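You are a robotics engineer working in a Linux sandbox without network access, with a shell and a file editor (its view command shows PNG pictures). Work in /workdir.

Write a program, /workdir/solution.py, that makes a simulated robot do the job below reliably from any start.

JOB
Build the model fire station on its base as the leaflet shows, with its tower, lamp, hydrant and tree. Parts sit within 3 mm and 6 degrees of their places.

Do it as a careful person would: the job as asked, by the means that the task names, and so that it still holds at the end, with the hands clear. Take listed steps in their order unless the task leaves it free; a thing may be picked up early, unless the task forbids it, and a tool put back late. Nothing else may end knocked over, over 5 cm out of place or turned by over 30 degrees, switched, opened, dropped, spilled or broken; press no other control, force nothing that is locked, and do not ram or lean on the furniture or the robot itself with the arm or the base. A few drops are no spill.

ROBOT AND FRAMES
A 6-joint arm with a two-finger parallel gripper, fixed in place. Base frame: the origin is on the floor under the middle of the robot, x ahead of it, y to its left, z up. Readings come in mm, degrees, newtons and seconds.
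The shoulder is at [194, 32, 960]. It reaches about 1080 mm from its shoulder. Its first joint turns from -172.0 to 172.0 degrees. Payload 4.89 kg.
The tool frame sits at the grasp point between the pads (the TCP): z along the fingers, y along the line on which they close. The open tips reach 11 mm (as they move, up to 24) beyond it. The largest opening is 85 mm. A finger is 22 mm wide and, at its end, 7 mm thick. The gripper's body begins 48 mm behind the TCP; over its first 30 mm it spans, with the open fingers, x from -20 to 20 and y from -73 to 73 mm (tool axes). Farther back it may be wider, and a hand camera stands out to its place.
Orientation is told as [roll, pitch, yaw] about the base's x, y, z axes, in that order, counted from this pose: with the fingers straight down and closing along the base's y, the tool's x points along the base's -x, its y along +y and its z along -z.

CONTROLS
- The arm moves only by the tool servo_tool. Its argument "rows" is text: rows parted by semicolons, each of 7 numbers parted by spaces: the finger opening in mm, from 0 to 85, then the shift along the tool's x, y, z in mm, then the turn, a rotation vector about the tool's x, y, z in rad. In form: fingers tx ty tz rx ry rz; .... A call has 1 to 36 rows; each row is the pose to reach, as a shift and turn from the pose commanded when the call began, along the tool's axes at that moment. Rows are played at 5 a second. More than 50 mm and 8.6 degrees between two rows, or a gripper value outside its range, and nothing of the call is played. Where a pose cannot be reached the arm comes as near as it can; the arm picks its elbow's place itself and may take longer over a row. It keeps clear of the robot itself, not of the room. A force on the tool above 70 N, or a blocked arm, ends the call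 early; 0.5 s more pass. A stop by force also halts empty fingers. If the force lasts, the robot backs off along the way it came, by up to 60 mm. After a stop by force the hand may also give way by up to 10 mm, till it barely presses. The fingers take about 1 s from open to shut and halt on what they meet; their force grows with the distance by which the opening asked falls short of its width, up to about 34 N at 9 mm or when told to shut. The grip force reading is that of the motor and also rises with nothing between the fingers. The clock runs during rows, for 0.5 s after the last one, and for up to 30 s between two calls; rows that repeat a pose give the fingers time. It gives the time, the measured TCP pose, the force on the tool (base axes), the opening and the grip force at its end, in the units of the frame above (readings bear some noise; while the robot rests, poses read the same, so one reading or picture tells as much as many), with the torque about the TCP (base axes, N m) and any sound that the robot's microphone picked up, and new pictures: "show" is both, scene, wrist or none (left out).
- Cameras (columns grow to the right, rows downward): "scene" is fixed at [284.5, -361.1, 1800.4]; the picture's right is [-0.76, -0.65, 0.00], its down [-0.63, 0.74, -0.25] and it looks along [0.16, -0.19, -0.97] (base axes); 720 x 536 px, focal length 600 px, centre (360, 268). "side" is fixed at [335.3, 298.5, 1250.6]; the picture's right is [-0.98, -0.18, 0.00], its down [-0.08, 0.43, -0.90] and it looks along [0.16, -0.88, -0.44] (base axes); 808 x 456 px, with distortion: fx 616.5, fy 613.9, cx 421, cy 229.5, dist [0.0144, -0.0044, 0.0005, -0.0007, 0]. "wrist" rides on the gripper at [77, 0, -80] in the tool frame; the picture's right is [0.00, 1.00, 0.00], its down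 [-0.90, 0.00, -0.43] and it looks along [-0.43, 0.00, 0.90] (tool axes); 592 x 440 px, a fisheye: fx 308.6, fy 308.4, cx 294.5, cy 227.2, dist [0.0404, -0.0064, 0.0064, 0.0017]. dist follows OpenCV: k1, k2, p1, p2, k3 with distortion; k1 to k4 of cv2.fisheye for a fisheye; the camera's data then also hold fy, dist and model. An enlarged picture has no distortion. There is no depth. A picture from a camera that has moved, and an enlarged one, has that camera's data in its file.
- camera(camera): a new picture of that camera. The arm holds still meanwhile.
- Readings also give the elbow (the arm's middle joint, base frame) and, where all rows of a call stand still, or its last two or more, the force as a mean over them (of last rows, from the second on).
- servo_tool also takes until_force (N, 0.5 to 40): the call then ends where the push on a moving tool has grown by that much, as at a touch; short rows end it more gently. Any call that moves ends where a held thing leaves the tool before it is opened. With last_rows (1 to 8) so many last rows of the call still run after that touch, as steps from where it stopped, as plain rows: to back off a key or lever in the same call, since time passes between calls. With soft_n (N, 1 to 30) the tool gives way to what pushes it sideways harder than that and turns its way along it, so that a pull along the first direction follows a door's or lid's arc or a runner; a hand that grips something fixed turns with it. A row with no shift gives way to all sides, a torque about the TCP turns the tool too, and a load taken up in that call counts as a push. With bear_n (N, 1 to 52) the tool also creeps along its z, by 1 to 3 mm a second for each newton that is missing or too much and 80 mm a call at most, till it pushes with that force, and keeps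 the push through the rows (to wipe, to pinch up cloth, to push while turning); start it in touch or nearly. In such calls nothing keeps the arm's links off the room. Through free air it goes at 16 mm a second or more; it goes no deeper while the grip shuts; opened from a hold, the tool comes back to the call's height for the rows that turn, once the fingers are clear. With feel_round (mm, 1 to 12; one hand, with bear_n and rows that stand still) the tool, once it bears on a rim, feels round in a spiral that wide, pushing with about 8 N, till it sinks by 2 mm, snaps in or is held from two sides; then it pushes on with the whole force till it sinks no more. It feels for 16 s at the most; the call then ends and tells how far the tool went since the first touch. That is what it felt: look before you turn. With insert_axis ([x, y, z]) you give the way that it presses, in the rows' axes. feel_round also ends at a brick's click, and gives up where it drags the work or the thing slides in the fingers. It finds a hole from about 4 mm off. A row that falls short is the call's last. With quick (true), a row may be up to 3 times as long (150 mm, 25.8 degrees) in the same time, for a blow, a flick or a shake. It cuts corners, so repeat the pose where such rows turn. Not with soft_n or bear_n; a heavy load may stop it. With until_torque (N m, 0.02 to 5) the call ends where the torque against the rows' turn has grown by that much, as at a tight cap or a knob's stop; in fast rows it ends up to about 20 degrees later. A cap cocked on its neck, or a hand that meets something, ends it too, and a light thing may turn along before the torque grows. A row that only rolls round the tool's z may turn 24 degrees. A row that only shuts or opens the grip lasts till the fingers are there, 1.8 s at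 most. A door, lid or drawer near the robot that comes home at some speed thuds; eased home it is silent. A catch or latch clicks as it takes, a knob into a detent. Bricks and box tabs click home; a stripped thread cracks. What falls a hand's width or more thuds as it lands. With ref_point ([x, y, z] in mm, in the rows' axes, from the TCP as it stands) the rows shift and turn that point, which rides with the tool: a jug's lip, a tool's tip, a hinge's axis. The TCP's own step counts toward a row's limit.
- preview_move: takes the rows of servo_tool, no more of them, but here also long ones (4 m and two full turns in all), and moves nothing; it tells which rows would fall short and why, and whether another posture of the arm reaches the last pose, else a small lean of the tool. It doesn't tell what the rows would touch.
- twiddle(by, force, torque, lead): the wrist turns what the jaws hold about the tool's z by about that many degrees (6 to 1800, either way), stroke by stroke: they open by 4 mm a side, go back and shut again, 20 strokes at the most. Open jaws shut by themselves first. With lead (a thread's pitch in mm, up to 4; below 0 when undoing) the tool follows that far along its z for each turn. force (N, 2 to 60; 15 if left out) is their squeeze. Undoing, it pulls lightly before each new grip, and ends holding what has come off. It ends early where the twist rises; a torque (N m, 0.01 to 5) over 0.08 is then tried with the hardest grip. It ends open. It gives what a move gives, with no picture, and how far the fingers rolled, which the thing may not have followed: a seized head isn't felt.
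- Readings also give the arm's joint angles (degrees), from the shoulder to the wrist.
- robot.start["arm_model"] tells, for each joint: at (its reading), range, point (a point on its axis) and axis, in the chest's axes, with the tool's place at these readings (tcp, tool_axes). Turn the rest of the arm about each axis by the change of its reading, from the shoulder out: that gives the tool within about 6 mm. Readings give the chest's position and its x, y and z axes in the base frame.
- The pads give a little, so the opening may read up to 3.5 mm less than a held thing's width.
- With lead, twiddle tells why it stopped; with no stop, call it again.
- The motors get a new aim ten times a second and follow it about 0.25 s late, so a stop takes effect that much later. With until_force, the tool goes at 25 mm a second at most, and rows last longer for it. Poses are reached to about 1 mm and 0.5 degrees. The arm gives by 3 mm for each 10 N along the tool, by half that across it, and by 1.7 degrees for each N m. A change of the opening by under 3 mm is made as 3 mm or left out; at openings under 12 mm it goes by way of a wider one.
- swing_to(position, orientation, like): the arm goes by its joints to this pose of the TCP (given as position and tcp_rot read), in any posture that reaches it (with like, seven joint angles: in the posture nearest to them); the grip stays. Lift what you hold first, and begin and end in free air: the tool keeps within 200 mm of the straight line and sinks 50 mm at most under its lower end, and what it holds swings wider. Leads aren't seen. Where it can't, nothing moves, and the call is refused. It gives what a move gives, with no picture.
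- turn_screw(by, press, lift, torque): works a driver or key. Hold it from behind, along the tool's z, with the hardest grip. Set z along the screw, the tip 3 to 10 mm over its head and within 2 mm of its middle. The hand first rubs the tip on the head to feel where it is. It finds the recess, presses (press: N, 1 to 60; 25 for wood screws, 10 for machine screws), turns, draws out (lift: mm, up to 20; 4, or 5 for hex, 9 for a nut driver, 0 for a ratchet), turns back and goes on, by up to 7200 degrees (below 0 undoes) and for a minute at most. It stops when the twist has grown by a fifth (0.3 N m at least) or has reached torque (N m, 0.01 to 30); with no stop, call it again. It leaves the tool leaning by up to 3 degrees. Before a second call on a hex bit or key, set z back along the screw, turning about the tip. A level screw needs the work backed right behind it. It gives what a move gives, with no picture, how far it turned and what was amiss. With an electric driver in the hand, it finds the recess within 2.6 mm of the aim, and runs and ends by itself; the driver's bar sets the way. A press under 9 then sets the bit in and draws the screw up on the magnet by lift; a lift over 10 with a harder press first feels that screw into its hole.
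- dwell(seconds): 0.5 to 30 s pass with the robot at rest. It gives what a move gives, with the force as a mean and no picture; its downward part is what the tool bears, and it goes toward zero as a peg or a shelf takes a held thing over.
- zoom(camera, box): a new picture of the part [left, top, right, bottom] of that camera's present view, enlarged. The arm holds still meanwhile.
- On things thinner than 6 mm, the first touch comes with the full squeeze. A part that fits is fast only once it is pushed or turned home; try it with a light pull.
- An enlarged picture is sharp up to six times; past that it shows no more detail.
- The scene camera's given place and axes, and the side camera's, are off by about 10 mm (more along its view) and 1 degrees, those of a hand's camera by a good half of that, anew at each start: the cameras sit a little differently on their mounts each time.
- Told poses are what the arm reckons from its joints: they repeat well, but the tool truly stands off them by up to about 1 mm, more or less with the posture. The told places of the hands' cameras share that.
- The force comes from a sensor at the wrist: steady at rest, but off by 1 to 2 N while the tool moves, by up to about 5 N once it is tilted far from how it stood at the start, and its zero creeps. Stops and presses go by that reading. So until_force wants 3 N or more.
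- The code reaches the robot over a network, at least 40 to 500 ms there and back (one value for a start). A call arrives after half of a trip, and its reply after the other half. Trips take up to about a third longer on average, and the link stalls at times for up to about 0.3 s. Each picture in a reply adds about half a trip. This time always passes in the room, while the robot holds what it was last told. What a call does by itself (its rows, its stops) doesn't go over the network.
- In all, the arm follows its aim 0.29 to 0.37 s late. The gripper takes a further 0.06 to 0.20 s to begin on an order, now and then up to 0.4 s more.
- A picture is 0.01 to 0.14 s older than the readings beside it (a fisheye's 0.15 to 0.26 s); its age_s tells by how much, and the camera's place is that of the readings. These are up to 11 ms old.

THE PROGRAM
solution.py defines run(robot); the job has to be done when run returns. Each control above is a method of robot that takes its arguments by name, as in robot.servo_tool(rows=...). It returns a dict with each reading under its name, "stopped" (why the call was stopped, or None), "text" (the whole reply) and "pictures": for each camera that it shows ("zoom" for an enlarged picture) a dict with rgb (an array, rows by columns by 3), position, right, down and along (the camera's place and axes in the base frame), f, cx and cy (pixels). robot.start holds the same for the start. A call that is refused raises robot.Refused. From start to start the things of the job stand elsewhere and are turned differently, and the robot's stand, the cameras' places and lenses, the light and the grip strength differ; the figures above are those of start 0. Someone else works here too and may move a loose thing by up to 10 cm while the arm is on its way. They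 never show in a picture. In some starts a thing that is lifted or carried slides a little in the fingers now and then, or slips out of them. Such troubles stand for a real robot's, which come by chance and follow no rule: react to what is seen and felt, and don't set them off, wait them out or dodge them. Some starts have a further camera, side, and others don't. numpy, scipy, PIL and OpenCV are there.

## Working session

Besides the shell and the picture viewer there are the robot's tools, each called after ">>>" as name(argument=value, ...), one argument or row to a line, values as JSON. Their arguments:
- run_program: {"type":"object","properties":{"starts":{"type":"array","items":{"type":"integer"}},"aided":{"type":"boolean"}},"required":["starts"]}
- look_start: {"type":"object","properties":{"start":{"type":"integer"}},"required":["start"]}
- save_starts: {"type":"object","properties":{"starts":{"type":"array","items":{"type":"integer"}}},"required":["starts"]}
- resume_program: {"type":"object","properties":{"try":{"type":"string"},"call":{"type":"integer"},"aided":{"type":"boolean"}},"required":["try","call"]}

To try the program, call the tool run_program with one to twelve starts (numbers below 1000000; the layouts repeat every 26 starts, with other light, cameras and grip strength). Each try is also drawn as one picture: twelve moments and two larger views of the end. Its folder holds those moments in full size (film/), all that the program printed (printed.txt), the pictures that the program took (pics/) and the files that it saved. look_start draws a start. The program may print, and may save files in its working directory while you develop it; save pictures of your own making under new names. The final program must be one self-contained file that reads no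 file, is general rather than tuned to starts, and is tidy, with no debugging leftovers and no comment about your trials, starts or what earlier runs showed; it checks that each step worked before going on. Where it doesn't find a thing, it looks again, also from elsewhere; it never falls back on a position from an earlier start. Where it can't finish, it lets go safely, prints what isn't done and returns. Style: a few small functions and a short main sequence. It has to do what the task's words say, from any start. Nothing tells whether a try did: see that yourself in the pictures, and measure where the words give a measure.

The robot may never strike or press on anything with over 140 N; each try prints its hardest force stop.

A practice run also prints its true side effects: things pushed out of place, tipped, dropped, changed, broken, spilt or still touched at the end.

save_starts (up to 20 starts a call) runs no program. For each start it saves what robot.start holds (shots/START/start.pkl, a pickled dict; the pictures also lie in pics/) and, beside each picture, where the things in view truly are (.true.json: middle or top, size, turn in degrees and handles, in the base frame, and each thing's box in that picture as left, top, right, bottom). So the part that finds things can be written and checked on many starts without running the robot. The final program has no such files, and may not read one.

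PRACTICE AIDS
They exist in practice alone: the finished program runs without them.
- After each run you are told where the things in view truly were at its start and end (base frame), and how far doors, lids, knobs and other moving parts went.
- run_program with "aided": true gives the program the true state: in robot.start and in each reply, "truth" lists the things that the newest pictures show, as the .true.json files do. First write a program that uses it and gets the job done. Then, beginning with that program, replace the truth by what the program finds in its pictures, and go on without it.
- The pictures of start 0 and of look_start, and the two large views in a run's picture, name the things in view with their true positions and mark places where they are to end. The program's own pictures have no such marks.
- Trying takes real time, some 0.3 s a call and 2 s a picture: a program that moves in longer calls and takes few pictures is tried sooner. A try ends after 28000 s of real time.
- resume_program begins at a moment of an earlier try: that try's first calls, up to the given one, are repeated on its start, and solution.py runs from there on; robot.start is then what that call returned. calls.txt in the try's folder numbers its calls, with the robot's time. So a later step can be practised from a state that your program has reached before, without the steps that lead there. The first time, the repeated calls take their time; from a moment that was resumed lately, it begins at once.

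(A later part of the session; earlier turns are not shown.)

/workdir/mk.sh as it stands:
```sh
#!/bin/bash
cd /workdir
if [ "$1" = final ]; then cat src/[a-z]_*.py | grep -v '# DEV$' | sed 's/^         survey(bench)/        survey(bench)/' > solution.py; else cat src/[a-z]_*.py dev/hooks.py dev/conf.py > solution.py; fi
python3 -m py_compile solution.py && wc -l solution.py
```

```bash
cd /workdir && sed -n 920,1380p solution.py
```

```text
        for T in self.guesses(thing, views, floor, wrong, level or thing is self.base):
            if T is not None:
                score, T = self.refine(thing, T, views, floor)
                best = max(best, (score - .03 * (best[0] > least), T), key=first)
                if score > CERTAIN:
                    break
                if colour_match(thing.shape, T, views, self.things(thing))[0] < .4 and not thing.windows:
                    wrong.append(apply(T, thing.shape.middle))
        self.put(thing, best[1])
        return best[0] * (best[0] > least)

    def find_top(self, wall, views):
        """A wall's outline is the same both ways up; its windows tell which end is the top."""
        flipped = wall.pose @ pose(2 * wall.shape.middle, roll=180)
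        here, there = (np.vstack([view.skin(wall.windows, T, self.things())[0] for view in views]).sum(0)
                       for T in (wall.pose, flipped))
        if here[0] * there[1] > 1.15 * here[1] * there[0]:   # redder where the windows should be
            wall.pose = flipped

    def locate(self, thing):
        """Measures a thing from close by; where it has fallen or the match is weak, from more sides."""
        thing.misses += 1
        if thing.pose is None:
            raise Trouble(f"the {thing.name} was not found")
        views = self.inspect(thing, 2, margin=40 if thing.tries else 15)
        score = self.find(thing, views, FAINT)
        if score < CERTAIN or lean(thing.pose) > 10:
            views = self.inspect(thing, 2, views, margin=25)
            score = self.find(thing, views)
        if not score:
            thing.pose = thing.pose if thing.built else None
            raise Trouble(f"the {thing.name} is not where it was")
        thing.misses = 0
        if thing.windows:
            self.find_top(thing, views)

    def take_stock(self, views):
        """Checks that each part is where it was, and searches for the others; the surest are settled first."""
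        afresh = any(part.misses % 4 == 3 for part in self.parts)   # one that stays lost may pass for another
        for part in self.things(self.base, *self.fixtures):
            match, shown = colour_match(part.shape, part.pose, views, self.things(part))
            if shown > .5 and match < (.2 if part.built else .5) or afresh and not part.built:
                part.pose = None
            part.built &= part.pose is not None and part.on.built
            if part.built and part not in self.walls:   # what sits on pegs may have ridden up
                T, _ = fit(part.shape, part.pose, views, self.things(part), spread(2, 2, 3, 3, 3, 3), 8)
                part.built = part.in_place(T)
        by_size = sorted(self.parts, key=lambda part: -np.prod(part.shape.high + 10))
        for least, part in itertools.product((CERTAIN, .55, LIKELY, FAINT), by_size):
            if part.pose is None:
                self.find(part, views, least, level=least > LIKELY)

    def look_over(self, slant):
        views = self.overview(slant)
        self.find(self.base, views)
        self.locate(self.base)
        self.take_stock(views)


# ---------------------------------------------------------------- the first survey

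def balance(images):
    """Gains that give the light table top its usual colour."""
    return np.array([165, 158, 142]) / np.percentile(np.vstack([i.reshape(-1, 3) for i in images]), 85, axis=0)


def rough_board(view):
    """The pose at which the picture is darker inside the board's rim than outside, all round; its y points away."""
    rim = np.array([(x / 6, y / 2, 0) for x in range(-6, 7) for y in range(-2, 3) if abs(x) == 6 or abs(y) == 2])

    def merit(tries):
        turns = Rotation.from_euler("z", -tries[:, 3:], degrees=True).as_matrix()
        inner, outer = (view.sample(rim * np.add(BOARD, extra) / 2 @ turns + tries[:, None, :3]).sum(2) + 1
                        for extra in (-30, 30))
        return np.log(outer / inner).clip(-.3, .9).sum(1)

    rays = np.c_[RANDOM.uniform(-.7, .7, (30000, 2)) * view.centre / view.f, np.ones(30000)] @ view.pose[:3, :3].T
    spots = view.eye + rays * (TABLE - view.eye[2]) / rays[:, 2:]
    bests = np.array([anneal(merit, np.c_[spots, RANDOM.uniform(0, 180, 30000)], (50, 50, 0, 4), 25) for _ in range(3)])
    *xyz, yaw = bests[merit(bests).argmax()]
    return max((pose(xyz, yaw=yaw + turn) for turn in (0, 180)), key=lambda T: T[:2, 1] @ T[:2, 3])


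def find_board(bench):
    """Finds the board roughly with the fixed camera, then gives pictures of it from the hand's."""
    board, scene, bench.gain = bench.board, bench.robot.camera(camera="scene")["pictures"]["scene"], 1
    board.pose = bench.leaflet.pose = rough_board(View(scene, bench.arm, 1))
    views = bench.overview()
    bench.gain = balance([view.image for view in views])
    for view in views:
        view.amplify(bench.gain)
    for reach in (140, 50):
        board.pose, quality = fit(board.shape, board.pose, views, [], spread(50, 50, 0, 0, 0, 5), reach)
    skins = [view.skin(board.shape, board.pose, []) for view in views]
    to_grey = 52 / np.median(np.vstack([rgb[colours == "dark"] for rgb, colours, _ in skins]), axis=0)
    for view in views:
        view.amplify(to_grey)
    bench.gain *= to_grey
    bench.leaflet.pose = board.pose
    return views


def calibrate(bench, views):
    """Measures the base from all round, and with it the lens and how the camera sits on the hand."""
    base, board = bench.base, bench.board
    guesses = [search(base.shape, views, [], bench.ground, lambda points: over(board, BOARD, points))
               for _ in range(3)]
    if guesses[0] is None:
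        return False
    base.pose = max(guesses, key=lambda T: colour_match(base.shape, T, views, []))
    near = bench.inspect(base, 6, distance=270, spin=True)
    told, f = near[0].pose, near[0].f
    base.pose, quality = fit(base.shape, base.pose, near + views, [], spread(8, 8, 8, .05, .05, 4), 24,
                             camera_doubt=np.r_[spread(7, 7, 9, .7, .7, .7), .005])
    worst = min(fit(base.shape, base.pose, [view], [], spread(1, 1, 1, .2, .2, .2), 3)[1] for view in near)
    if min(quality, worst) < .55:   # the pictures do not agree: the base may have been moved meanwhile
        return False
    bench.correction, bench.scale, board.pose[2, 3] = inv(told) @ near[0].pose, near[0].f / f, base.pose[2, 3]
    board.pose = bench.leaflet.pose = fit(board.shape, board.pose, views, [base], spread(9, 9, 0, 0, 0, 2), 24)[0]
    return True


def survey(bench):
    for _ in range(4):
        views = find_board(bench)
        if calibrate(bench, views):
            bench.take_stock(views)
            bench.fixtures += [make_holder(t.pose) for t in bench.things() if t in bench.walls and lean(t.pose) < 10]
            return
    raise Trouble("the base was not found")


# ---------------------------------------------------------------- choosing a grasp

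TILTS = [quarter + angle for quarter in (0, 90, 180, 270) for angle in (0, 12, 22, 30, 38, 45, 52, 60, 68, 78)]
PAD_SPOTS = (0, 4), (5, 5.5), (-5, 5.5), (8, 3), (-8, 3)   # off a pad's middle line, and back from its tip


class Grasp:
    """hold is the tool's pose in the part's axes, loose the opening at which the part is let go."""

    def __init__(self, frame, width, tilt, aside, past, cost):
        self.hold = frame @ pose(pitch=tilt) @ DOWN @ pose((aside, 0, past - tips(width)))
        self.width, self.loose, self.cost = width, min(width + 10, OPEN), cost
        self.openings = sorted({min(width + extra, OPEN) for extra in (24, 13, 8)}, reverse=True)


@functools.lru_cache(None)
def grasps(part):
    """All grasps at which the hand is clear of the part itself; those with the pads' ends or corners cost more."""
    every = [Grasp(frame, width, tilt, aside, past, min(rank, 1) + (past != bite) + abs(aside) / 4 + 2 * (width > 80))
             for rank, (frame, width, bite) in enumerate(part.grips)
             for tilt in TILTS for aside, past in ((0, bite), *PAD_SPOTS)]
    points = np.vstack([part.shape.samples(300)[0], part.shape.corners])
    return [g for g in every if hand(g.width + 10).distance(apply(inv(g.hold), points)).min() > 1.2]


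def backed(T, rise):
    """The tool's pose that much higher, along a way that keeps the gap between the fingers in its plane."""
    way = UP - T[2, 1] * T[:3, 1]
    return moved(T, rise * way / way[2])


def slant(tools):
    """The cost of the tool's lean at each of these poses."""
    angle = np.degrees(np.arccos(np.clip(-tools[:, 2, 2], -1, 1)))
    return np.where(angle < 70, angle / 20 + (angle / 50) ** 4 + 4 * abs(tools[:, 2, 1]), np.inf)


def tightness(bench, cloud, T, opening, width):
    """How tight it is for the hand to come down to T with that opening, to close to that width, and to see it."""
    for shape in hand(opening), hand(width):
        points = apply(T, np.vstack([shape.corners, shape.edges[0]]))
        if (points[:, 2] - bench.ground(points, 3)).min() < .5:
            return np.inf
    least, sight = 5, np.linspace(bench.arm.mount[:3, 3], (0, 0, 15), 30)[:-4]
    for rise in (0, 20, 45, 75):
        least = min(least, bench.gap(backed(T, rise), opening, cloud)) if bench.arm.reaches(backed(T, rise / 2)) else 0
        if least < 1.2:
            return np.inf
    blind = any(cloud.query(apply(backed(T, rise), sight), distance_upper_bound=5)[0].min() < 5 for rise in (20, 35))
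    return 5 - least + 3 * blind + abs(bench.arm.joints(T)[5]) / 400


def easiest(bench, cloud, poses, grasp, openings, limit):
    """Of the part's poses, the one that suits the grasp best: its cost, the pose and the opening to come down with."""
    best = np.inf, None, None
    for cost, T in sorted(zip(slant(poses @ grasp.hold), poses), key=first):
        for rank, opening in enumerate(openings):
            if cost + 1.5 * rank < min(limit, best[0] - .25):
                total = cost + 1.5 * rank + tightness(bench, cloud, T @ grasp.hold, opening, grasp.width)
                best = min(best, (total, T, opening), key=first)
    return best


def plan(bench, part, goals):
    """The best grasp that suits the part both where it is and at one of the goals, these two poses as turned to suit
    it, and the opening to come down with; or None. The more tries a part has had, the more the choice varies."""
    cloud, best = bench.cloud(bench.things(part)), (np.inf, None)
    starts, goals = part.alike([part.pose]), part.alike(goals)
    choices = [(grasp.cost + RANDOM.uniform(0, part.tries), slant(starts @ grasp.hold).min(),
                slant(goals @ grasp.hold).min(initial=np.inf), grasp) for grasp in grasps(part)]
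    for cost, here, there, grasp in sorted(choices, key=lambda choice: sum(choice[:3])):
        if cost + here + there < best[0] - .25:
            here, start, opening = easiest(bench, cloud, starts, grasp, grasp.openings, best[0] - cost - there)
            if cost + here + there < best[0]:
                there, goal, _ = easiest(bench, cloud, goals, grasp, [grasp.loose], best[0] - cost - here)
                best = min(best, (cost + here + there, (copy.copy(grasp), start, goal, opening)), key=first)
    return best[1]


def free_places(bench, part, rest):
    """Poses at which the part rests that way on the board, with room round it, nearby and in easy reach."""
    cloud, spots = bench.cloud(bench.things(part)), []
    points = apply(bench.board.pose, list(itertools.product(range(-380, 381, 20), range(-110, 111, 20), [0])))
    merit = (cloud.query(points + 30 * UP)[0].clip(0, 100) - norm(points - part.pose[:3, 3], axis=1) / 20
             - (abs(norm((points - bench.arm.shoulder)[:, :2], axis=1) - 580) - 100).clip(0) / 4)
    for point in points[np.argsort(-merit)]:
        if len(spots) < 6 and all(norm(point - spot) > 75 for spot in spots):
            spots.append(point)
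    places = [part.laid(rest, spot, yaw) for spot in spots for yaw in range(0, 360 if lean(rest) else part.period, 45)]
    return [T for T in places if cloud.query(apply(T, part.shape.samples(400)[0]))[0].min() > 12]


def plan_stop(bench, part):
    """A plan to set the part down where other grasps take it on to its place, directly or by further stops."""
    def suits(grasp, poses):
        return easiest(bench, cloud, part.alike(poses), grasp, [grasp.loose], 8)[0] < 8

    cloud, goals, onward = bench.cloud(bench.things(part)), [part.on.pose @ part.seat], []
    for rest in part.rests:
        onward += [grasp for grasp in grasps(part) if grasp not in onward and suits(grasp, goals)]
        stops = [T for T in free_places(bench, part, rest) if any(suits(grasp, [T]) for grasp in onward)]
        for rise in (0, 6) if part.shape.radius < 15 else (0,):   # the finger tips may reach below a tiny part
            goals = [moved(T, rise * UP) for T in stops]
            if chosen := plan(bench, part, goals):
                return chosen


def plan_clearing(bench, part):
    """A loose neighbour that keeps the hand from the part, and a plan to set it aside; or None."""
    cloud = bench.cloud([part])
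    loose = [(cloud.query(other.corners())[0].min(), other) for other in bench.things(part) if not other.built]
    for distance, other in sorted(loose, key=first)[:3]:
        T, other.pose = other.pose, None
        helps = distance < 100 and (plan(bench, part, [part.on.pose @ part.seat]) or plan_stop(bench, part))
        other.pose = T
        if helps:
            bench.locate(other)
            for rest in other.rests:
                goals = [T for T in free_places(bench, other, rest) if cloud.query(T[:3, 3])[0] > 120]
                if chosen := plan(bench, other, goals):
                    return other, chosen


def ways_out(bench, part, cloud):
    """Level shifts of the part that stay in reach and off the board's edge; first those with most room."""
    skin, middle, choices = apply(part.pose, part.shape.samples(400)[0]), apply(part.pose, part.shape.middle), []
    near = cloud.data[cloud.query_ball_point(middle, part.shape.radius + 120)]
    for yaw, length in itertools.product(heading(part.pose) + np.arange(0, 360, 15), (50, 85, 120)):
        shift = apply(pose(yaw=yaw), (length, 0, 0))
        met = sum(np.sum(part.shape.distance(apply(inv(part.pose), near - k * shift / 12)) < -1) for k in range(1, 13))
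        step = any(bench.ground(middle + shift, margin) != bench.ground(middle) for margin in (-30, 30))
        room = min(45, cloud.query(skin + shift)[0].min()) - 200 * step
        before, after = norm(np.array([middle, middle + shift]) - bench.arm.shoulder, axis=1)
        cost = met - room + length / 8 + 4 * max(0, after - max(before - 25, STRETCH + 120))
        choices.append((cost + RANDOM.uniform(0, 3 * part.tries), shift))
    return [shift for cost, shift in sorted(choices, key=first) if cost < 120][:25]


def plan_push(bench, part):
    """Where the shut fingers come down beside the part, and the shift that pushes it free; or None."""
    cloud, skin = bench.cloud(bench.things(part)), apply(part.pose, part.shape.samples(600)[0])
    for shift, freedom in itertools.product(ways_out(bench, part, cloud), np.linspace(0, 1, 100) ** 2):
        spot, way = skin.mean(0) + freedom * (RANDOM.choice(skin) - skin.mean(0)), unit(shift)
        T = pose(spot, *freedom * RANDOM.uniform(-40, 40, 2), RANDOM.uniform(0, 360)) @ DOWN @ pose((0, 0, -tips(0)))
        height = skin[:, 2].min() + 2 + freedom * RANDOM.uniform(0, 25)
        T = moved(T, (height - apply(T, hand(0).corners)[:, 2].min()) * UP)
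        back = next(k for k in itertools.count(0, 4) if hand(0).distance(apply(inv(T), skin + k * way)).min() > 4)
        T = moved(T, -back * way)
        if back and all(tightness(bench, cloud, moved(T, k * shift / 8), 0, 0) < np.inf for k in range(9)):
            return T, shift


# ---------------------------------------------------------------- picking and placing

def measure(bench, thing, doubt):
    """Corrects a thing's pose by one more picture, from where the hand is."""
    view = bench.look(thing.corners())
    T, quality = fit(thing.shape, thing.pose, [view], bench.things(thing), doubt, 3)
    if 0 < quality < .4:   # at 0 it is hidden, and stays as it was known
        raise Trouble(f"the {thing.name} is not where it was")
    bench.put(thing, T)


def measure_hold(bench, part, grasp):
    """Looks at the part in the fingers: it sits as it did, or it has slid, or it has swung between the pads too."""
    arm = bench.arm
    if not arm.holding:
        raise Trouble(f"the {part.name} slipped out of the fingers")
    part.pose, tilt = arm.tool @ inv(grasp.hold), np.degrees(np.arctan(arm.tool[2, 0] / arm.tool[2, 2]))
    pads = arm.tool @ pose((0, 0, tips(grasp.width) - 8), pitch=tilt)   # z is the way that a part slides
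    views, others, fits = [bench.look(part.corners(), 20)], bench.things(part), []
    for cost, drop, slide, swing, reach in ((0, 0, .2, .2, 1), (.04, 3, 7, .3, 12), (.07, 3, 7, 6, 12),
                                            (.06, 18, 7, .3, 12), (.09, 18, 7, 6, 12)):
        T, quality = fit(part.shape, moved(part.pose, drop * pads[:3, 2]), views, others,
                         spread(.2 + slide / 15, .3, slide, .3, swing, .3), reach, pads)
        fits.append((max(quality, .45) - cost, T))
    part.pose = max(fits, key=first)[1]
    grasp.hold = inv(part.pose) @ arm.tool


def pick(bench, part, grasp, opening):
    arm, T = bench.arm, part.pose @ grasp.hold
    arm.opening, rise = opening, part.corners()[:, 2].max() + 12 - apply(T, hand(opening).corners)[:, 2].min()
    bench.approach(backed(T, rise))
    measure(bench, part, spread(1, 1, .1, .1, .1, .3))
    T = part.pose @ grasp.hold
    arm.settle(backed(T, rise), lambda tool: 8 * abs((inv(T) @ tool)[1, 3]) / (opening - grasp.width))
    if not arm.slide(moved(arm.aim, (T - backed(T, rise))[:3, 3]), 3, until_force=6):
        raise Trouble(f"the fingers met something on the way down to the {part.name}")
    if not arm.clasp(grasp.width):
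        arm.grip(opening)
        raise Trouble(f"the fingers did not close on the {part.name}")
    measure(bench, part, spread(1, 1, .3, .5, .5, 1))
    grasp.hold = inv(part.pose) @ arm.tool
    arm.slide(moved(arm.aim, 20 * UP), 5)


def place(bench, part, grasp, support, seat, depth, low=False):
    """Lines the held part up over its seat on the support, eases it down that deep and lets go.
    Where it meets the peg's top or the slots' rims, it is lifted and tried again, then a little to each side."""
    arm, heights = bench.arm, apply(seat, part.shape.corners)[:, 2]
    foot = part.shape.corners[heights < heights.min() + .5]

    def error(tool):
        misses = apply(tool @ inv(grasp.hold), foot) - apply(support.pose @ seat, foot) - aside
        return norm(misses[:, :2], axis=1).max() / .35

    def height():
        return (arm.tool @ inv(grasp.hold) - support.pose @ seat)[2, 3]

    def above(by):
        return moved(support.pose @ seat @ grasp.hold, by * UP + aside)

    def lower(to, step, force, **options):
        arm.slide(moved(arm.aim, (to - height()) * UP), step, until_force=force, show="wrist", **options)
        return height()

    def goes_home():
        if not arm.slide(above(depth + 4), 4, until_force=5):
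            return False
        arm.settle(above(depth + 4), error)
        if depth > 12 and lower(depth - 3.5, 1, 3.5) < depth - 2 and lower(4, 2.6, 8) > 6 and arm.holding:
            lower(4, 1, 10, soft_n=1)   # it binds in the slots, so the hand gives way to them
            arm.aim = arm.tool
        return height() < 20 and lower(-6, .9, 5) < (20 if depth > 12 else 2.5)   # slots guide it the rest of the way

    part.pose, aside = None, 0
    bench.approach(above(depth + 24), [apply(inv(grasp.hold), part.shape.skin)], low)
    for x, y in (0, 0), (0, 0), (1.2, 0), (-1.2, 0), (0, 1), (0, -1):
        aside = apply(pose(yaw=heading(arm.aim)), (x, y, 0))
        measure_hold(bench, part, grasp)
        if support is not bench.board:
            measure(bench, support, spread(1, 1, .1, .02, .02, .3))
        if goes_home() and arm.holding:
            bench.robot.dwell(seconds=1.5)   # the arm comes to rest
            part.pose = moved(support.pose @ seat, UP * height() * (height() > 2.5))
            arm.grip(grasp.loose)
            arm.slide(moved(arm.aim, 45 * UP), 8, show="wrist")
            return
        arm.slide(moved(arm.aim, max(8, depth + 16 - height()) * UP), 6, show="wrist")
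    raise Trouble(f"the {part.name} does not go down onto its place")


def carry(bench, part, chosen, support, depth):
    """Does what was planned; where the part cannot be placed, it is put back."""
    grasp, part.pose, goal, opening = chosen
    home, part.tries = inv(bench.board.pose) @ part.pose, part.tries + 1
    low = bench.as_known((part.pose + goal)[:3, 3] / 2)
    pick(bench, part, grasp, opening)
    try:
        place(bench, part, grasp, support, inv(support.pose) @ goal, depth, low)
    except Trouble:
        part.pose = None
        if bench.arm.holding:
            place(bench, part, grasp, bench.board, home, 11)
        raise


def push(bench, part):
    chosen, part.tries = plan_push(bench, part), part.tries + 1
    if not chosen:
        raise Trouble(f"there is no way to get at the {part.name}")
    (start, shift), bench.arm.opening = chosen, 0
    bench.approach(backed(start, 75))
    if bench.arm.slide(start, 3, until_force=6):
        bench.arm.slide(moved(start, shift), 4, until_force=6)
        part.pose = moved(part.pose, .9 * (bench.arm.tool - start)[:3, 3])
        bench.arm.slide(moved(bench.arm.aim, -5 * unit(shift)), 3)


def advance(bench, part):
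    """Takes a part to its place, or else a step nearer to that: to a stop, rid of a neighbour, or pushed free."""
    if chosen := plan(bench, part, [part.on.pose @ part.seat]):
        carry(bench, part, chosen, part.on, part.depth)
    elif chosen := plan_stop(bench, part):
        carry(bench, part, chosen, bench.board, 4)
    elif clearing := plan_clearing(bench, part):
        carry(bench, *clearing, bench.board, 4)
    else:
        push(bench, part)


def put_in(bench, part):
    """Works on a part until a picture shows it in its place."""
    for _ in range(5):
        bench.locate(part)
        if not part.in_place(part.pose):
            advance(bench, part)
        if part.in_place(part.pose):
            measure(bench, part, spread(1, 1, .5, .5, .5, 2))
            part.built = part.in_place(part.pose)
        bench.withdraw()
        if part.built:
            return
    raise Trouble(f"the {part.name} does not stay in its place")


# ---------------------------------------------------------------- the job

def build(bench):
    """Works through the leaflet. After any trouble, and at the end, the whole board is looked over."""
    for turn in range(30):
        try:
            if turn:
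                bench.look_over((-25, 18, -18, 8)[turn % 4])
            missing = [part for part in bench.parts if not part.built]
            if not missing:
                return
            for part in missing:
                put_in(bench, part)
        except Trouble as trouble:
            print("Looking again:", trouble)
            bench.withdraw()


def run(robot):
    bench = Bench(robot)
    try:
        survey(bench)
        build(bench)
    except (Trouble, robot.Refused) as trouble:
        print("Stopped:", trouble)
        if bench.arm.holding:
            bench.withdraw()
    print("Not done:", ", ".join(part.name for part in bench.parts if not part.built) or "nothing")
```

>>> run_program(
  starts=[500,501,502,503,504,505,506,507,508,509],
)

```text
start 500: the program ran to its end; ended at 1083 s after 446 calls; force stops 0; side effects: none; picture: runs/055_start500/film.png
truly, at the start (base frame, mm): diorama base middle [642.0, -452.0, 803.0], turned -89.0 degrees; long brick wall middle [710.0, -206.0, 790.0], turned -89.0 degrees; short brick wall middle [636.0, -252.0, 790.0], turned -89.0 degrees; short brick wall middle [634.0, -152.0, 790.0], turned -89.0 degrees; red bay door middle [559.0, -254.0, 774.0], turned -89.0 degrees; red bay door middle [557.0, -154.0, 774.0], turned -89.0 degrees; name wall middle [488.0, -390.0, 764.0], turned -89.0 degrees; station roof middle [708.0, -732.0, 761.0], turned -87.0 degrees; hose tower middle [437.0, -584.0, 803.0], turned 115.0 degrees; belfry middle [474.0, -641.0, 767.0], turned -165.0 degrees; green spire middle [545.0, -704.0, 765.0], turned -145.0 degrees; street lamp middle [425.0, -340.0, 782.0], turned 97.0 degrees; hydrant middle [527.0, -822.0, 757.0], turned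 127.0 degrees; model tree middle [436.0, -462.0, 783.0], turned 174.0 degrees; black work board middle [584.0, -453.0, 749.0], turned -89.0 degrees
truly, at the end (base frame, mm): diorama base middle [642.0, -452.0, 803.0], turned -89.0 degrees; long brick wall middle [703.0, -417.0, 810.0], turned -89.0 degrees; short brick wall middle [663.0, -347.0, 810.0], turned 1.0 degrees; short brick wall middle [666.0, -487.0, 810.0], turned 1.0 degrees; red bay door middle [626.0, -383.0, 794.0], turned -89.0 degrees; red bay door middle [627.0, -453.0, 794.0], turned -89.0 degrees; name wall middle [627.0, -418.0, 836.0], turned -89.0 degrees; station roof middle [665.0, -417.0, 865.0], turned -89.0 degrees; hose tower middle [685.0, -544.0, 823.0], turned 1.0 degrees; belfry middle [686.0, -544.0, 891.0], turned -89.0 degrees; green spire middle [686.0, -544.0, 920.0], turned 91.0 degrees; street lamp middle [580.0, -342.0, 802.0], turned 164.0 degrees; hydrant middle [581.0, -498.0, 777.0], turned 168.0 degrees; model tree middle [600.0, -549.0, 803.0], turned 62.0 degrees; black work board middle [584.0, -453.0, 749.0], turned -89.0 degrees; leaflet middle [911.0, -517.0, 873.0], turned -94.0 degrees
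Not done: nothing

start 501: the program ran to its end; ended at 1144 s after 463 calls; force stops 0; side effects: none; picture: runs/055_start501/film.png
truly, at the start (base frame, mm): diorama base middle [541.0, -433.0, 803.0], turned -89.0 degrees; long brick wall middle [607.0, -186.0, 790.0], turned -89.0 degrees; short brick wall middle [533.0, -233.0, 790.0], turned -89.0 degrees; short brick wall middle [531.0, -133.0, 790.0], turned -89.0 degrees; red bay door middle [456.0, -235.0, 774.0], turned -89.0 degrees; red bay door middle [454.0, -135.0, 774.0], turned -89.0 degrees; name wall middle [387.0, -372.0, 764.0], turned -89.0 degrees; station roof middle [593.0, -769.0, 761.0], turned 97.0 degrees; hose tower middle [326.0, -442.0, 803.0], turned 53.0 degrees; belfry middle [421.0, -480.0, 767.0], turned 152.0 degrees; green spire middle [407.0, -784.0, 765.0], turned -31.0 degrees; street lamp middle [367.0, -503.0, 782.0], turned -174.0 degrees; hydrant middle [326.0, -632.0, 757.0], turned -98.0 degrees; model tree middle [346.0, -785.0, 783.0], turned 11.0 degrees; black work board middle [484.0, -434.0, 749.0], turned -89.0 degrees
truly, at the end (base frame, mm): diorama base middle [542.0, -433.0, 803.0], turned -89.0 degrees; long brick wall middle [603.0, -397.0, 810.0], turned -89.0 degrees; short brick wall middle [562.0, -327.0, 810.0], turned 2.0 degrees; short brick wall middle [566.0, -467.0, 810.0], turned 1.0 degrees; red bay door middle [525.0, -363.0, 794.0], turned -89.0 degrees; red bay door middle [527.0, -434.0, 794.0], turned -88.0 degrees; name wall middle [526.0, -399.0, 836.0], turned -88.0 degrees; station roof middle [564.0, -397.0, 865.0], turned 92.0 degrees; hose tower middle [586.0, -524.0, 823.0], turned 91.0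 degrees; belfry middle [586.0, -524.0, 891.0], turned 91.0 degrees; green spire middle [586.0, -524.0, 920.0], turned -89.0 degrees; street lamp middle [479.0, -322.0, 802.0], turned -114.0 degrees; hydrant middle [481.0, -479.0, 777.0], turned 44.0 degrees; model tree middle [500.0, -530.0, 803.0], turned -23.0 degrees; black work board middle [484.0, -434.0, 749.0], turned -89.0 degrees; leaflet middle [805.0, -432.0, 873.0], turned -91.0 degrees
Looking again: the roof is not where it was
Not done: nothing

start 502: the program ran to its end; ended at 1034 s after 433 calls; force stops 0; side effects: none; picture: runs/055_start502/film.png
truly, at the start (base frame, mm): diorama base middle [697.0, -397.0, 803.0], turned -90.0 degrees; long brick wall middle [769.0, -152.0, 790.0], turned -90.0 degrees; short brick wall middle [694.0, -197.0, 790.0], turned -90.0 degrees; short brick wall middle [694.0, -97.0, 790.0], turned -90.0 degrees; red bay door middle [617.0, -197.0, 774.0], turned -90.0 degrees; red bay door middle [617.0, -97.0, 774.0], turned -90.0 degrees; name wall middle [544.0, -332.0, 764.0], turned -90.0 degrees; station roof middle [750.0, -736.0, 761.0], turned -175.0 degrees; hose tower middle [470.0, -537.0, 803.0], turned 6.0 degrees; belfry middle [619.0, -771.0, 767.0], turned -137.0 degrees; green spire middle [631.0, -609.0, 765.0], turned 82.0 degrees; street lamp middle [507.0, -221.0, 782.0], turned 60.0 degrees; hydrant middle [579.0, -437.0, 757.0], turned -127.0 degrees; model tree middle [538.0, -491.0, 783.0], turned -55.0 degrees
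truly, at the end (base frame, mm): diorama base middle [697.0, -397.0, 803.0], turned -90.0 degrees; long brick wall middle [760.0, -362.0, 810.0], turned -90.0 degrees; short brick wall middle [721.0, -292.0, 810.0], turned 0.0 degrees; short brick wall middle [721.0, -432.0, 810.0], turned 0.0 degrees; red bay door middle [682.0, -327.0, 794.0], turned -90.0 degrees; red bay door middle [682.0, -397.0, 794.0], turned -90.0 degrees; name wall middle [683.0, -362.0, 836.0], turned -90.0 degrees; station roof middle [721.0, -362.0, 865.0], turned -90.0 degrees; hose tower middle [739.0, -489.0, 823.0], turned 0.0 degrees; belfry middle [739.0, -489.0, 891.0], turned 180.0 degrees; green spire middle [740.0, -489.0, 920.0], turned 0.0 degrees; street lamp middle [637.0, -285.0, 802.0], turned 85.0 degrees; hydrant middle [635.0, -441.0, 777.0], turned -171.0 degrees; model tree middle [653.0, -493.0, 803.0], turned -45.0 degrees; black work board middle [639.0, -397.0, 749.0], turned -90.0 degrees; leaflet middle [952.0, -346.0, 873.0], turned -82.0 degrees
Not done: nothing

start 503: the program ran to its end; ended at 1104 s after 448 calls; force stops 0; side effects: none; picture: runs/055_start503/film.png
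truly, at the start (base frame, mm): diorama base middle [497.0, -497.0, 803.0], turned -90.0 degrees; long brick wall middle [569.0, -252.0, 790.0], turned -90.0 degrees; short brick wall middle [494.0, -297.0, 790.0], turned -90.0 degrees; short brick wall middle [494.0, -197.0, 790.0], turned -90.0 degrees; red bay door middle [417.0, -297.0, 774.0], turned -90.0 degrees; red bay door middle [417.0, -197.0, 774.0], turned -90.0 degrees; name wall middle [344.0, -432.0, 764.0], turned -90.0 degrees; station roof middle [561.0, -777.0, 761.0], turned 6.0 degrees; hose tower middle [298.0, -440.0, 803.0], turned 75.0 degrees; belfry middle [409.0, -736.0, 767.0], turned -70.0 degrees; green spire middle [278.0, -803.0, 765.0], turned -166.0 degrees; street lamp middle [320.0, -312.0, 782.0], turned 118.0 degrees; hydrant middle [394.0, -481.0, 757.0], turned 168.0 degrees; model tree middle [377.0, -677.0, 783.0], turned 124.0 degrees; black work board middle [439.0, -497.0, 749.0], turned -90.0 degrees; leaflet middle [738.0, -487.0, 873.0], turned -88.0 degrees
truly, at the end (base frame, mm): diorama base middle [497.0, -497.0, 803.0], turned -90.0 degrees; long brick wall middle [559.0, -462.0, 810.0], turned -90.0 degrees; short brick wall middle [520.0, -392.0, 810.0], turned 0.0 degrees; short brick wall middle [521.0, -532.0, 810.0], turned 0.0 degrees; red bay door middle [482.0, -427.0, 794.0], turned -91.0 degrees; red bay door middle [482.0, -497.0, 794.0], turned -90.0 degrees; name wall middle [482.0, -462.0, 836.0], turned 90.0 degrees; station roof middle [521.0, -462.0, 865.0], turned -90.0 degrees; hose tower middle [539.0, -589.0, 823.0], turned 180.0 degrees; belfry middle [539.0, -589.0, 891.0], turned -90.0 degrees; green spire middle [539.0, -589.0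, 920.0], turned -90.0 degrees; street lamp middle [437.0, -385.0, 802.0], turned -137.0 degrees; hydrant middle [435.0, -541.0, 777.0], turned 173.0 degrees; model tree middle [453.0, -593.0, 803.0], turned -32.0 degrees; leaflet middle [738.0, -487.0, 873.0], turned -88.0 degrees; black work board middle [439.0, -497.0, 749.0], turned -90.0 degrees
Not done: nothing

start 504: the program ran to its end; ended at 1152 s after 424 calls; force stops 0; side effects: none; picture: runs/055_start504/film.png
truly, at the start (base frame, mm): diorama base middle [494.0, -512.0, 803.0], turned -90.0 degrees; long brick wall middle [566.0, -267.0, 790.0], turned -90.0 degrees; short brick wall middle [491.0, -312.0, 790.0], turned -90.0 degrees; short brick wall middle [491.0, -212.0, 790.0], turned -90.0 degrees; red bay door middle [414.0, -312.0, 774.0], turned -90.0 degrees; red bay door middle [414.0, -212.0, 774.0], turned -90.0 degrees; name wall middle [341.0, -447.0, 764.0], turned -90.0 degrees; station roof middle [487.0, -847.0, 761.0], turned 125.0 degrees; hose tower middle [300.0, -836.0, 803.0], turned 94.0 degrees; belfry middle [280.0, -747.0, 767.0], turned -1.0 degrees; green spire middle [292.0, -564.0, 765.0], turned 107.0 degrees; street lamp middle [293.0, -633.0, 782.0], turned -137.0 degrees; hydrant middle [291.0, -304.0, 757.0], turned -129.0 degrees; model tree middle [378.0, -453.0, 783.0], turned 74.0 degrees; black work board middle [436.0, -512.0, 749.0], turned -90.0 degrees
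truly, at the end (base frame, mm): diorama base middle [494.0, -512.0, 803.0], turned -90.0 degrees; long brick wall middle [556.0, -478.0, 810.0], turned -90.0 degrees; short brick wall middle [518.0, -408.0, 810.0], turned 0.0 degrees; short brick wall middle [518.0, -547.0, 810.0], turned 0.0 degrees; red bay door middle [479.0, -442.0, 794.0], turned -90.0 degrees; red bay door middle [479.0, -512.0, 794.0], turned -90.0 degrees; name wall middle [479.0, -477.0, 836.0], turned -90.0 degrees; station roof middle [518.0, -477.0, 865.0], turned 90.0 degrees; hose tower middle [536.0, -604.0, 823.0], turned -90.0 degrees; belfry middle [536.0, -604.0, 891.0], turned 90.0 degrees; green spire middle [536.0, -604.0, 920.0], turned 180.0 degrees; street lamp middle [434.0, -400.0, 802.0], turned -25.0 degrees; hydrant middle [432.0, -556.0, 777.0], turned 6.0 degrees; model tree middle [450.0, -608.0, 803.0], turned 37.0 degrees; leaflet middle [725.0, -537.0, 873.0], turned -91.0 degrees; black work board middle [436.0, -512.0, 749.0], turned -90.0 degrees
Not done: nothing

start 505: the program ran to its end; ended at 990 s after 432 calls; force stops 0; side effects: none; picture: runs/055_start505/film.png
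truly, at the start (base frame, mm): diorama base middle [545.0, -544.0, 803.0], turned -89.0 degrees; long brick wall middle [613.0, -298.0, 790.0], turned -89.0 degrees; short brick wall middle [539.0, -345.0, 790.0], turned -89.0 degrees; short brick wall middle [537.0, -245.0, 790.0], turned -89.0 degrees; red bay door middle [462.0, -346.0, 774.0], turned -89.0 degrees; red bay door middle [460.0, -246.0, 774.0], turned -89.0 degrees; name wall middle [391.0, -482.0, 764.0], turned -89.0 degrees; station roof middle [587.0, -784.0, 761.0], turned -96.0 degrees; hose tower middle [345.0, -645.0, 803.0], turned -23.0 degrees; belfry middle [377.0, -893.0, 767.0], turned -65.0 degrees; green spire middle [422.0, -789.0, 765.0], turned -55.0 degrees; street lamp middle [498.0, -871.0, 782.0], turned -36.0 degrees; hydrant middle [495.0, -776.0, 757.0], turned 145.0 degrees; model tree middle [351.0, -422.0, 783.0], turned 22.0 degrees; black work board middle [487.0, -545.0, 749.0], turned -89.0 degrees
truly, at the end (base frame, mm): diorama base middle [545.0, -544.0, 803.0], turned -89.0 degrees; long brick wall middle [607.0, -509.0, 810.0], turned -89.0 degrees; short brick wall middle [567.0, -439.0, 810.0], turned 1.0 degrees; short brick wall middle [569.0, -579.0, 810.0], turned 1.0 degrees; red bay door middle [529.0, -475.0, 794.0], turned -89.0 degrees; red bay door middle [530.0, -545.0, 794.0], turned -89.0 degrees; name wall middle [530.0, -510.0, 836.0], turned -89.0 degrees; station roof middle [568.0, -509.0, 865.0], turned -89.0 degrees; hose tower middle [589.0, -636.0, 823.0], turned 1.0 degrees; belfry middle [588.0, -636.0, 891.0], turned -89.0 degrees; green spire middle [588.0, -636.0, 920.0], turned -89.0 degrees; street lamp middle [483.0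, -433.0, 802.0], turned 5.0 degrees; hydrant middle [484.0, -589.0, 777.0], turned 125.0 degrees; model tree middle [503.0, -641.0, 803.0], turned -12.0 degrees; black work board middle [487.0, -545.0, 749.0], turned -89.0 degrees; leaflet middle [793.0, -453.0, 873.0], turned -94.0 degrees
Not done: nothing

start 506: the program ran to its end; ended at 1087 s after 446 calls; force stops 0; side effects: none; picture: runs/055_start506/film.png
truly, at the start (base frame, mm): diorama base middle [550.0, -447.0, 803.0], turned -90.0 degrees; long brick wall middle [621.0, -202.0, 790.0], turned -90.0 degrees; short brick wall middle [546.0, -247.0, 790.0], turned -90.0 degrees; short brick wall middle [546.0, -147.0, 790.0], turned -90.0 degrees; red bay door middle [469.0, -247.0, 774.0], turned -90.0 degrees; red bay door middle [469.0, -147.0, 774.0], turned -90.0 degrees; name wall middle [396.0, -382.0, 764.0], turned -90.0 degrees; station roof middle [592.0, -697.0, 761.0], turned -87.0 degrees; hose tower middle [358.0, -570.0, 803.0], turned 92.0 degrees; belfry middle [396.0, -785.0, 767.0], turned -157.0 degrees; green spire middle [368.0, -649.0, 765.0], turned -118.0 degrees; street lamp middle [374.0, -184.0, 782.0], turned -55.0 degrees; hydrant middle [323.0, -728.0, 757.0], turned 168.0 degrees; model tree middle [348.0, -468.0, 783.0], turned -21.0 degrees
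truly, at the end (base frame, mm): diorama base middle [550.0, -447.0, 803.0], turned -90.0 degrees; long brick wall middle [612.0, -412.0, 810.0], turned -90.0 degrees; short brick wall middle [573.0, -342.0, 810.0], turned 0.0 degrees; short brick wall middle [573.0, -482.0, 810.0], turned 0.0 degrees; red bay door middle [534.0, -377.0, 794.0], turned -90.0 degrees; red bay door middle [534.0, -447.0, 794.0], turned -90.0 degrees; name wall middle [535.0, -412.0, 836.0], turned -90.0 degrees; station roof middle [573.0, -412.0, 865.0], turned -90.0 degrees; hose tower middle [591.0, -539.0, 823.0], turned 91.0 degrees; belfry middle [591.0, -539.0, 891.0], turned -89.0 degrees; green spire middle [591.0, -538.0, 920.0], turned -89.0 degrees; street lamp middle [489.0, -335.0, 802.0], turned -65.0 degrees; hydrant middle [488.0, -491.0, 777.0], turned -43.0 degrees; model tree middle [506.0, -543.0, 803.0], turned -20.0 degrees; leaflet middle [791.0, -417.0, 873.0], turned -90.0 degrees; black work board middle [492.0, -447.0, 749.0], turned -90.0 degrees
Not done: nothing

start 507: the program ran to its end; ended at 1046 s after 443 calls; force stops 0; side effects: none; picture: runs/055_start507/film.png
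truly, at the start (base frame, mm): diorama base middle [700.0, -446.0, 803.0], turned -90.0 degrees; long brick wall middle [773.0, -201.0, 790.0], turned -90.0 degrees; short brick wall middle [698.0, -246.0, 790.0], turned -90.0 degrees; short brick wall middle [698.0, -146.0, 790.0], turned -90.0 degrees; red bay door middle [621.0, -246.0, 774.0], turned -90.0 degrees; red bay door middle [621.0, -146.0, 774.0], turned -90.0 degrees; name wall middle [548.0, -381.0, 764.0], turned -90.0 degrees; station roof middle [719.0, -692.0, 761.0], turned 94.0 degrees; hose tower middle [533.0, -541.0, 803.0], turned -133.0 degrees; belfry middle [483.0, -727.0, 767.0], turned 29.0 degrees; green spire middle [595.0, -784.0, 765.0], turned 33.0 degrees; street lamp middle [663.0, -190.0, 782.0], turned -142.0 degrees; hydrant middle [572.0, -431.0, 757.0], turned -139.0 degrees; model tree middle [619.0, -661.0, 783.0], turned -175.0 degrees
truly, at the end (base frame, mm): diorama base middle [700.0, -446.0, 803.0], turned -90.0 degrees; long brick wall middle [763.0, -411.0, 810.0], turned -90.0 degrees; short brick wall middle [724.0, -481.0, 810.0], turned 0.0 degrees; short brick wall middle [724.0, -341.0, 810.0], turned 0.0 degrees; red bay door middle [686.0, -376.0, 794.0], turned -90.0 degrees; red bay door middle [686.0, -446.0, 794.0], turned -90.0 degrees; name wall middle [686.0, -411.0, 836.0], turned -90.0 degrees; station roof middle [724.0, -411.0, 865.0], turned 90.0 degrees; hose tower middle [742.0, -538.0, 823.0], turned 0.0 degrees; belfry middle [742.0, -538.0, 891.0], turned 0.0 degrees; green spire middle [743.0, -538.0, 920.0], turned 0.0 degrees; street lamp middle [641.0, -334.0, 802.0], turned -43.0 degrees; hydrant middle [638.0, -490.0, 777.0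], turned -82.0 degrees; model tree middle [656.0, -542.0, 803.0], turned -114.0 degrees; black work board middle [642.0, -446.0, 749.0], turned -90.0 degrees; leaflet middle [964.0, -477.0, 873.0], turned -87.0 degrees
Not done: nothing

start 508: the program ran to its end; ended at 1161 s after 450 calls; force stops 0; side effects: none; picture: runs/055_start508/film.png
truly, at the start (base frame, mm): diorama base middle [597.0, -347.0, 803.0], turned -90.0 degrees; long brick wall middle [669.0, -102.0, 790.0], turned -90.0 degrees; short brick wall middle [594.0, -147.0, 790.0], turned -90.0 degrees; short brick wall middle [594.0, -47.0, 790.0], turned -90.0 degrees; red bay door middle [517.0, -147.0, 774.0], turned -90.0 degrees; red bay door middle [517.0, -47.0, 774.0], turned -90.0 degrees; name wall middle [444.0, -282.0, 764.0], turned -90.0 degrees; station roof middle [704.0, -644.0, 761.0], turned -14.0 degrees; hose tower middle [556.0, -533.0, 803.0], turned 32.0 degrees; belfry middle [480.0, -383.0, 767.0], turned 67.0 degrees; green spire middle [454.0, -457.0, 765.0], turned 77.0 degrees; street lamp middle [360.0, -527.0, 774.0], turned -64.0 degrees; hydrant middle [408.0, -285.0, 757.0], turned 159.0 degrees; model tree middle [423.0, -649.0, 783.0], turned 112.0 degrees
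truly, at the end (base frame, mm): diorama base middle [597.0, -347.0, 803.0], turned -90.0 degrees; long brick wall middle [659.0, -312.0, 810.0], turned -90.0 degrees; short brick wall middle [621.0, -242.0, 810.0], turned 0.0 degrees; short brick wall middle [621.0, -382.0, 810.0], turned 0.0 degrees; red bay door middle [582.0, -277.0, 794.0], turned -91.0 degrees; red bay door middle [582.0, -347.0, 794.0], turned -90.0 degrees; name wall middle [582.0, -312.0, 836.0], turned -90.0 degrees; station roof middle [621.0, -312.0, 865.0], turned -90.0 degrees; hose tower middle [639.0, -439.0, 823.0], turned 180.0 degrees; belfry middle [639.0, -438.0, 891.0], turned 0.0 degrees; green spire middle [639.0, -439.0, 920.0], turned 90.0 degrees; street lamp middle [537.0, -235.0, 802.0], turned 43.0 degrees; hydrant middle [535.0, -391.0, 777.0], turned 123.0 degrees; model tree middle [553.0, -443.0, 803.0], turned -94.0 degrees; black work board middle [539.0, -347.0, 749.0], turned -90.0 degrees; leaflet middle [853.0, -254.0, 873.0], turned -93.0 degrees
Not done: nothing

start 509: the program ran to its end; ended at 1323 s after 435 calls; force stops 0; side effects: none; picture: runs/055_start509/film.png
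truly, at the start (base frame, mm): diorama base middle [601.0, -385.0, 803.0], turned -90.0 degrees; long brick wall middle [674.0, -141.0, 790.0], turned -90.0 degrees; short brick wall middle [599.0, -185.0, 790.0], turned -90.0 degrees; short brick wall middle [599.0, -85.0, 790.0], turned -90.0 degrees; red bay door middle [522.0, -185.0, 774.0], turned -90.0 degrees; red bay door middle [522.0, -85.0, 774.0], turned -90.0 degrees; name wall middle [448.0, -319.0, 764.0], turned -90.0 degrees; station roof middle [705.0, -704.0, 761.0], turned 174.0 degrees; hose tower middle [396.0, -734.0, 803.0], turned 124.0 degrees; belfry middle [510.0, -720.0, 767.0], turned 108.0 degrees; green spire middle [537.0, -644.0, 765.0], turned 29.0 degrees; street lamp middle [388.0, -528.0, 782.0], turned -78.0 degrees; hydrant middle [363.0, -388.0, 749.0], turned -161.0 degrees; model tree middle [454.0, -479.0, 783.0], turned 24.0 degrees
truly, at the end (base frame, mm): diorama base middle [601.0, -385.0, 803.0], turned -90.0 degrees; long brick wall middle [663.0, -351.0, 810.0], turned -90.0 degrees; short brick wall middle [625.0, -281.0, 810.0], turned 0.0 degrees; short brick wall middle [624.0, -421.0, 810.0], turned 0.0 degrees; red bay door middle [586.0, -315.0, 794.0], turned -90.0 degrees; red bay door middle [586.0, -385.0, 794.0], turned -90.0 degrees; name wall middle [586.0, -350.0, 836.0], turned -90.0 degrees; station roof middle [624.0, -351.0, 865.0], turned 90.0 degrees; hose tower middle [642.0, -477.0, 823.0], turned 180.0 degrees; belfry middle [642.0, -477.0, 891.0], turned 0.0 degrees; green spire middle [641.0, -477.0, 920.0], turned -90.0 degrees; street lamp middle [541.0, -273.0, 802.0], turned 14.0 degrees; hydrant middle [539.0, -429.0, 777.0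], turned -175.0 degrees; model tree middle [556.0, -481.0, 803.0], turned 153.0 degrees; black work board middle [543.0, -385.0, 749.0], turned -90.0 degrees; leaflet middle [869.0, -364.0, 873.0], turned -96.0 degrees
Not done: nothing
```

```bash
cd /workdir && ls runs/055_start500 && cat runs/055_start501/printed.txt | head -20; ls runs/055_start500/film | head -20; cat dev/conf.py | head -20; cp solution.py /tmp/sol_before.py; ./mk.sh final; cmp solution.py /tmp/sol_before.py && echo same
```

```text
calls.txt
film
film.png
pics
printed.txt
solution.py
Looking again: the roof is not where it was
Not done: nothing
00_0s.png
01_21s.png
02_98s.png
03_136s.png
04_204s.png
05_254s.png
06_362s.png
07_453s.png
08_627s.png
09_773s.png
10_1018s.png
11_1083s.png
DROP, SEED, RESUME, ONLY_SURVEY, ALARM = {}, 0, None, False, False
1376 solution.py
same
```

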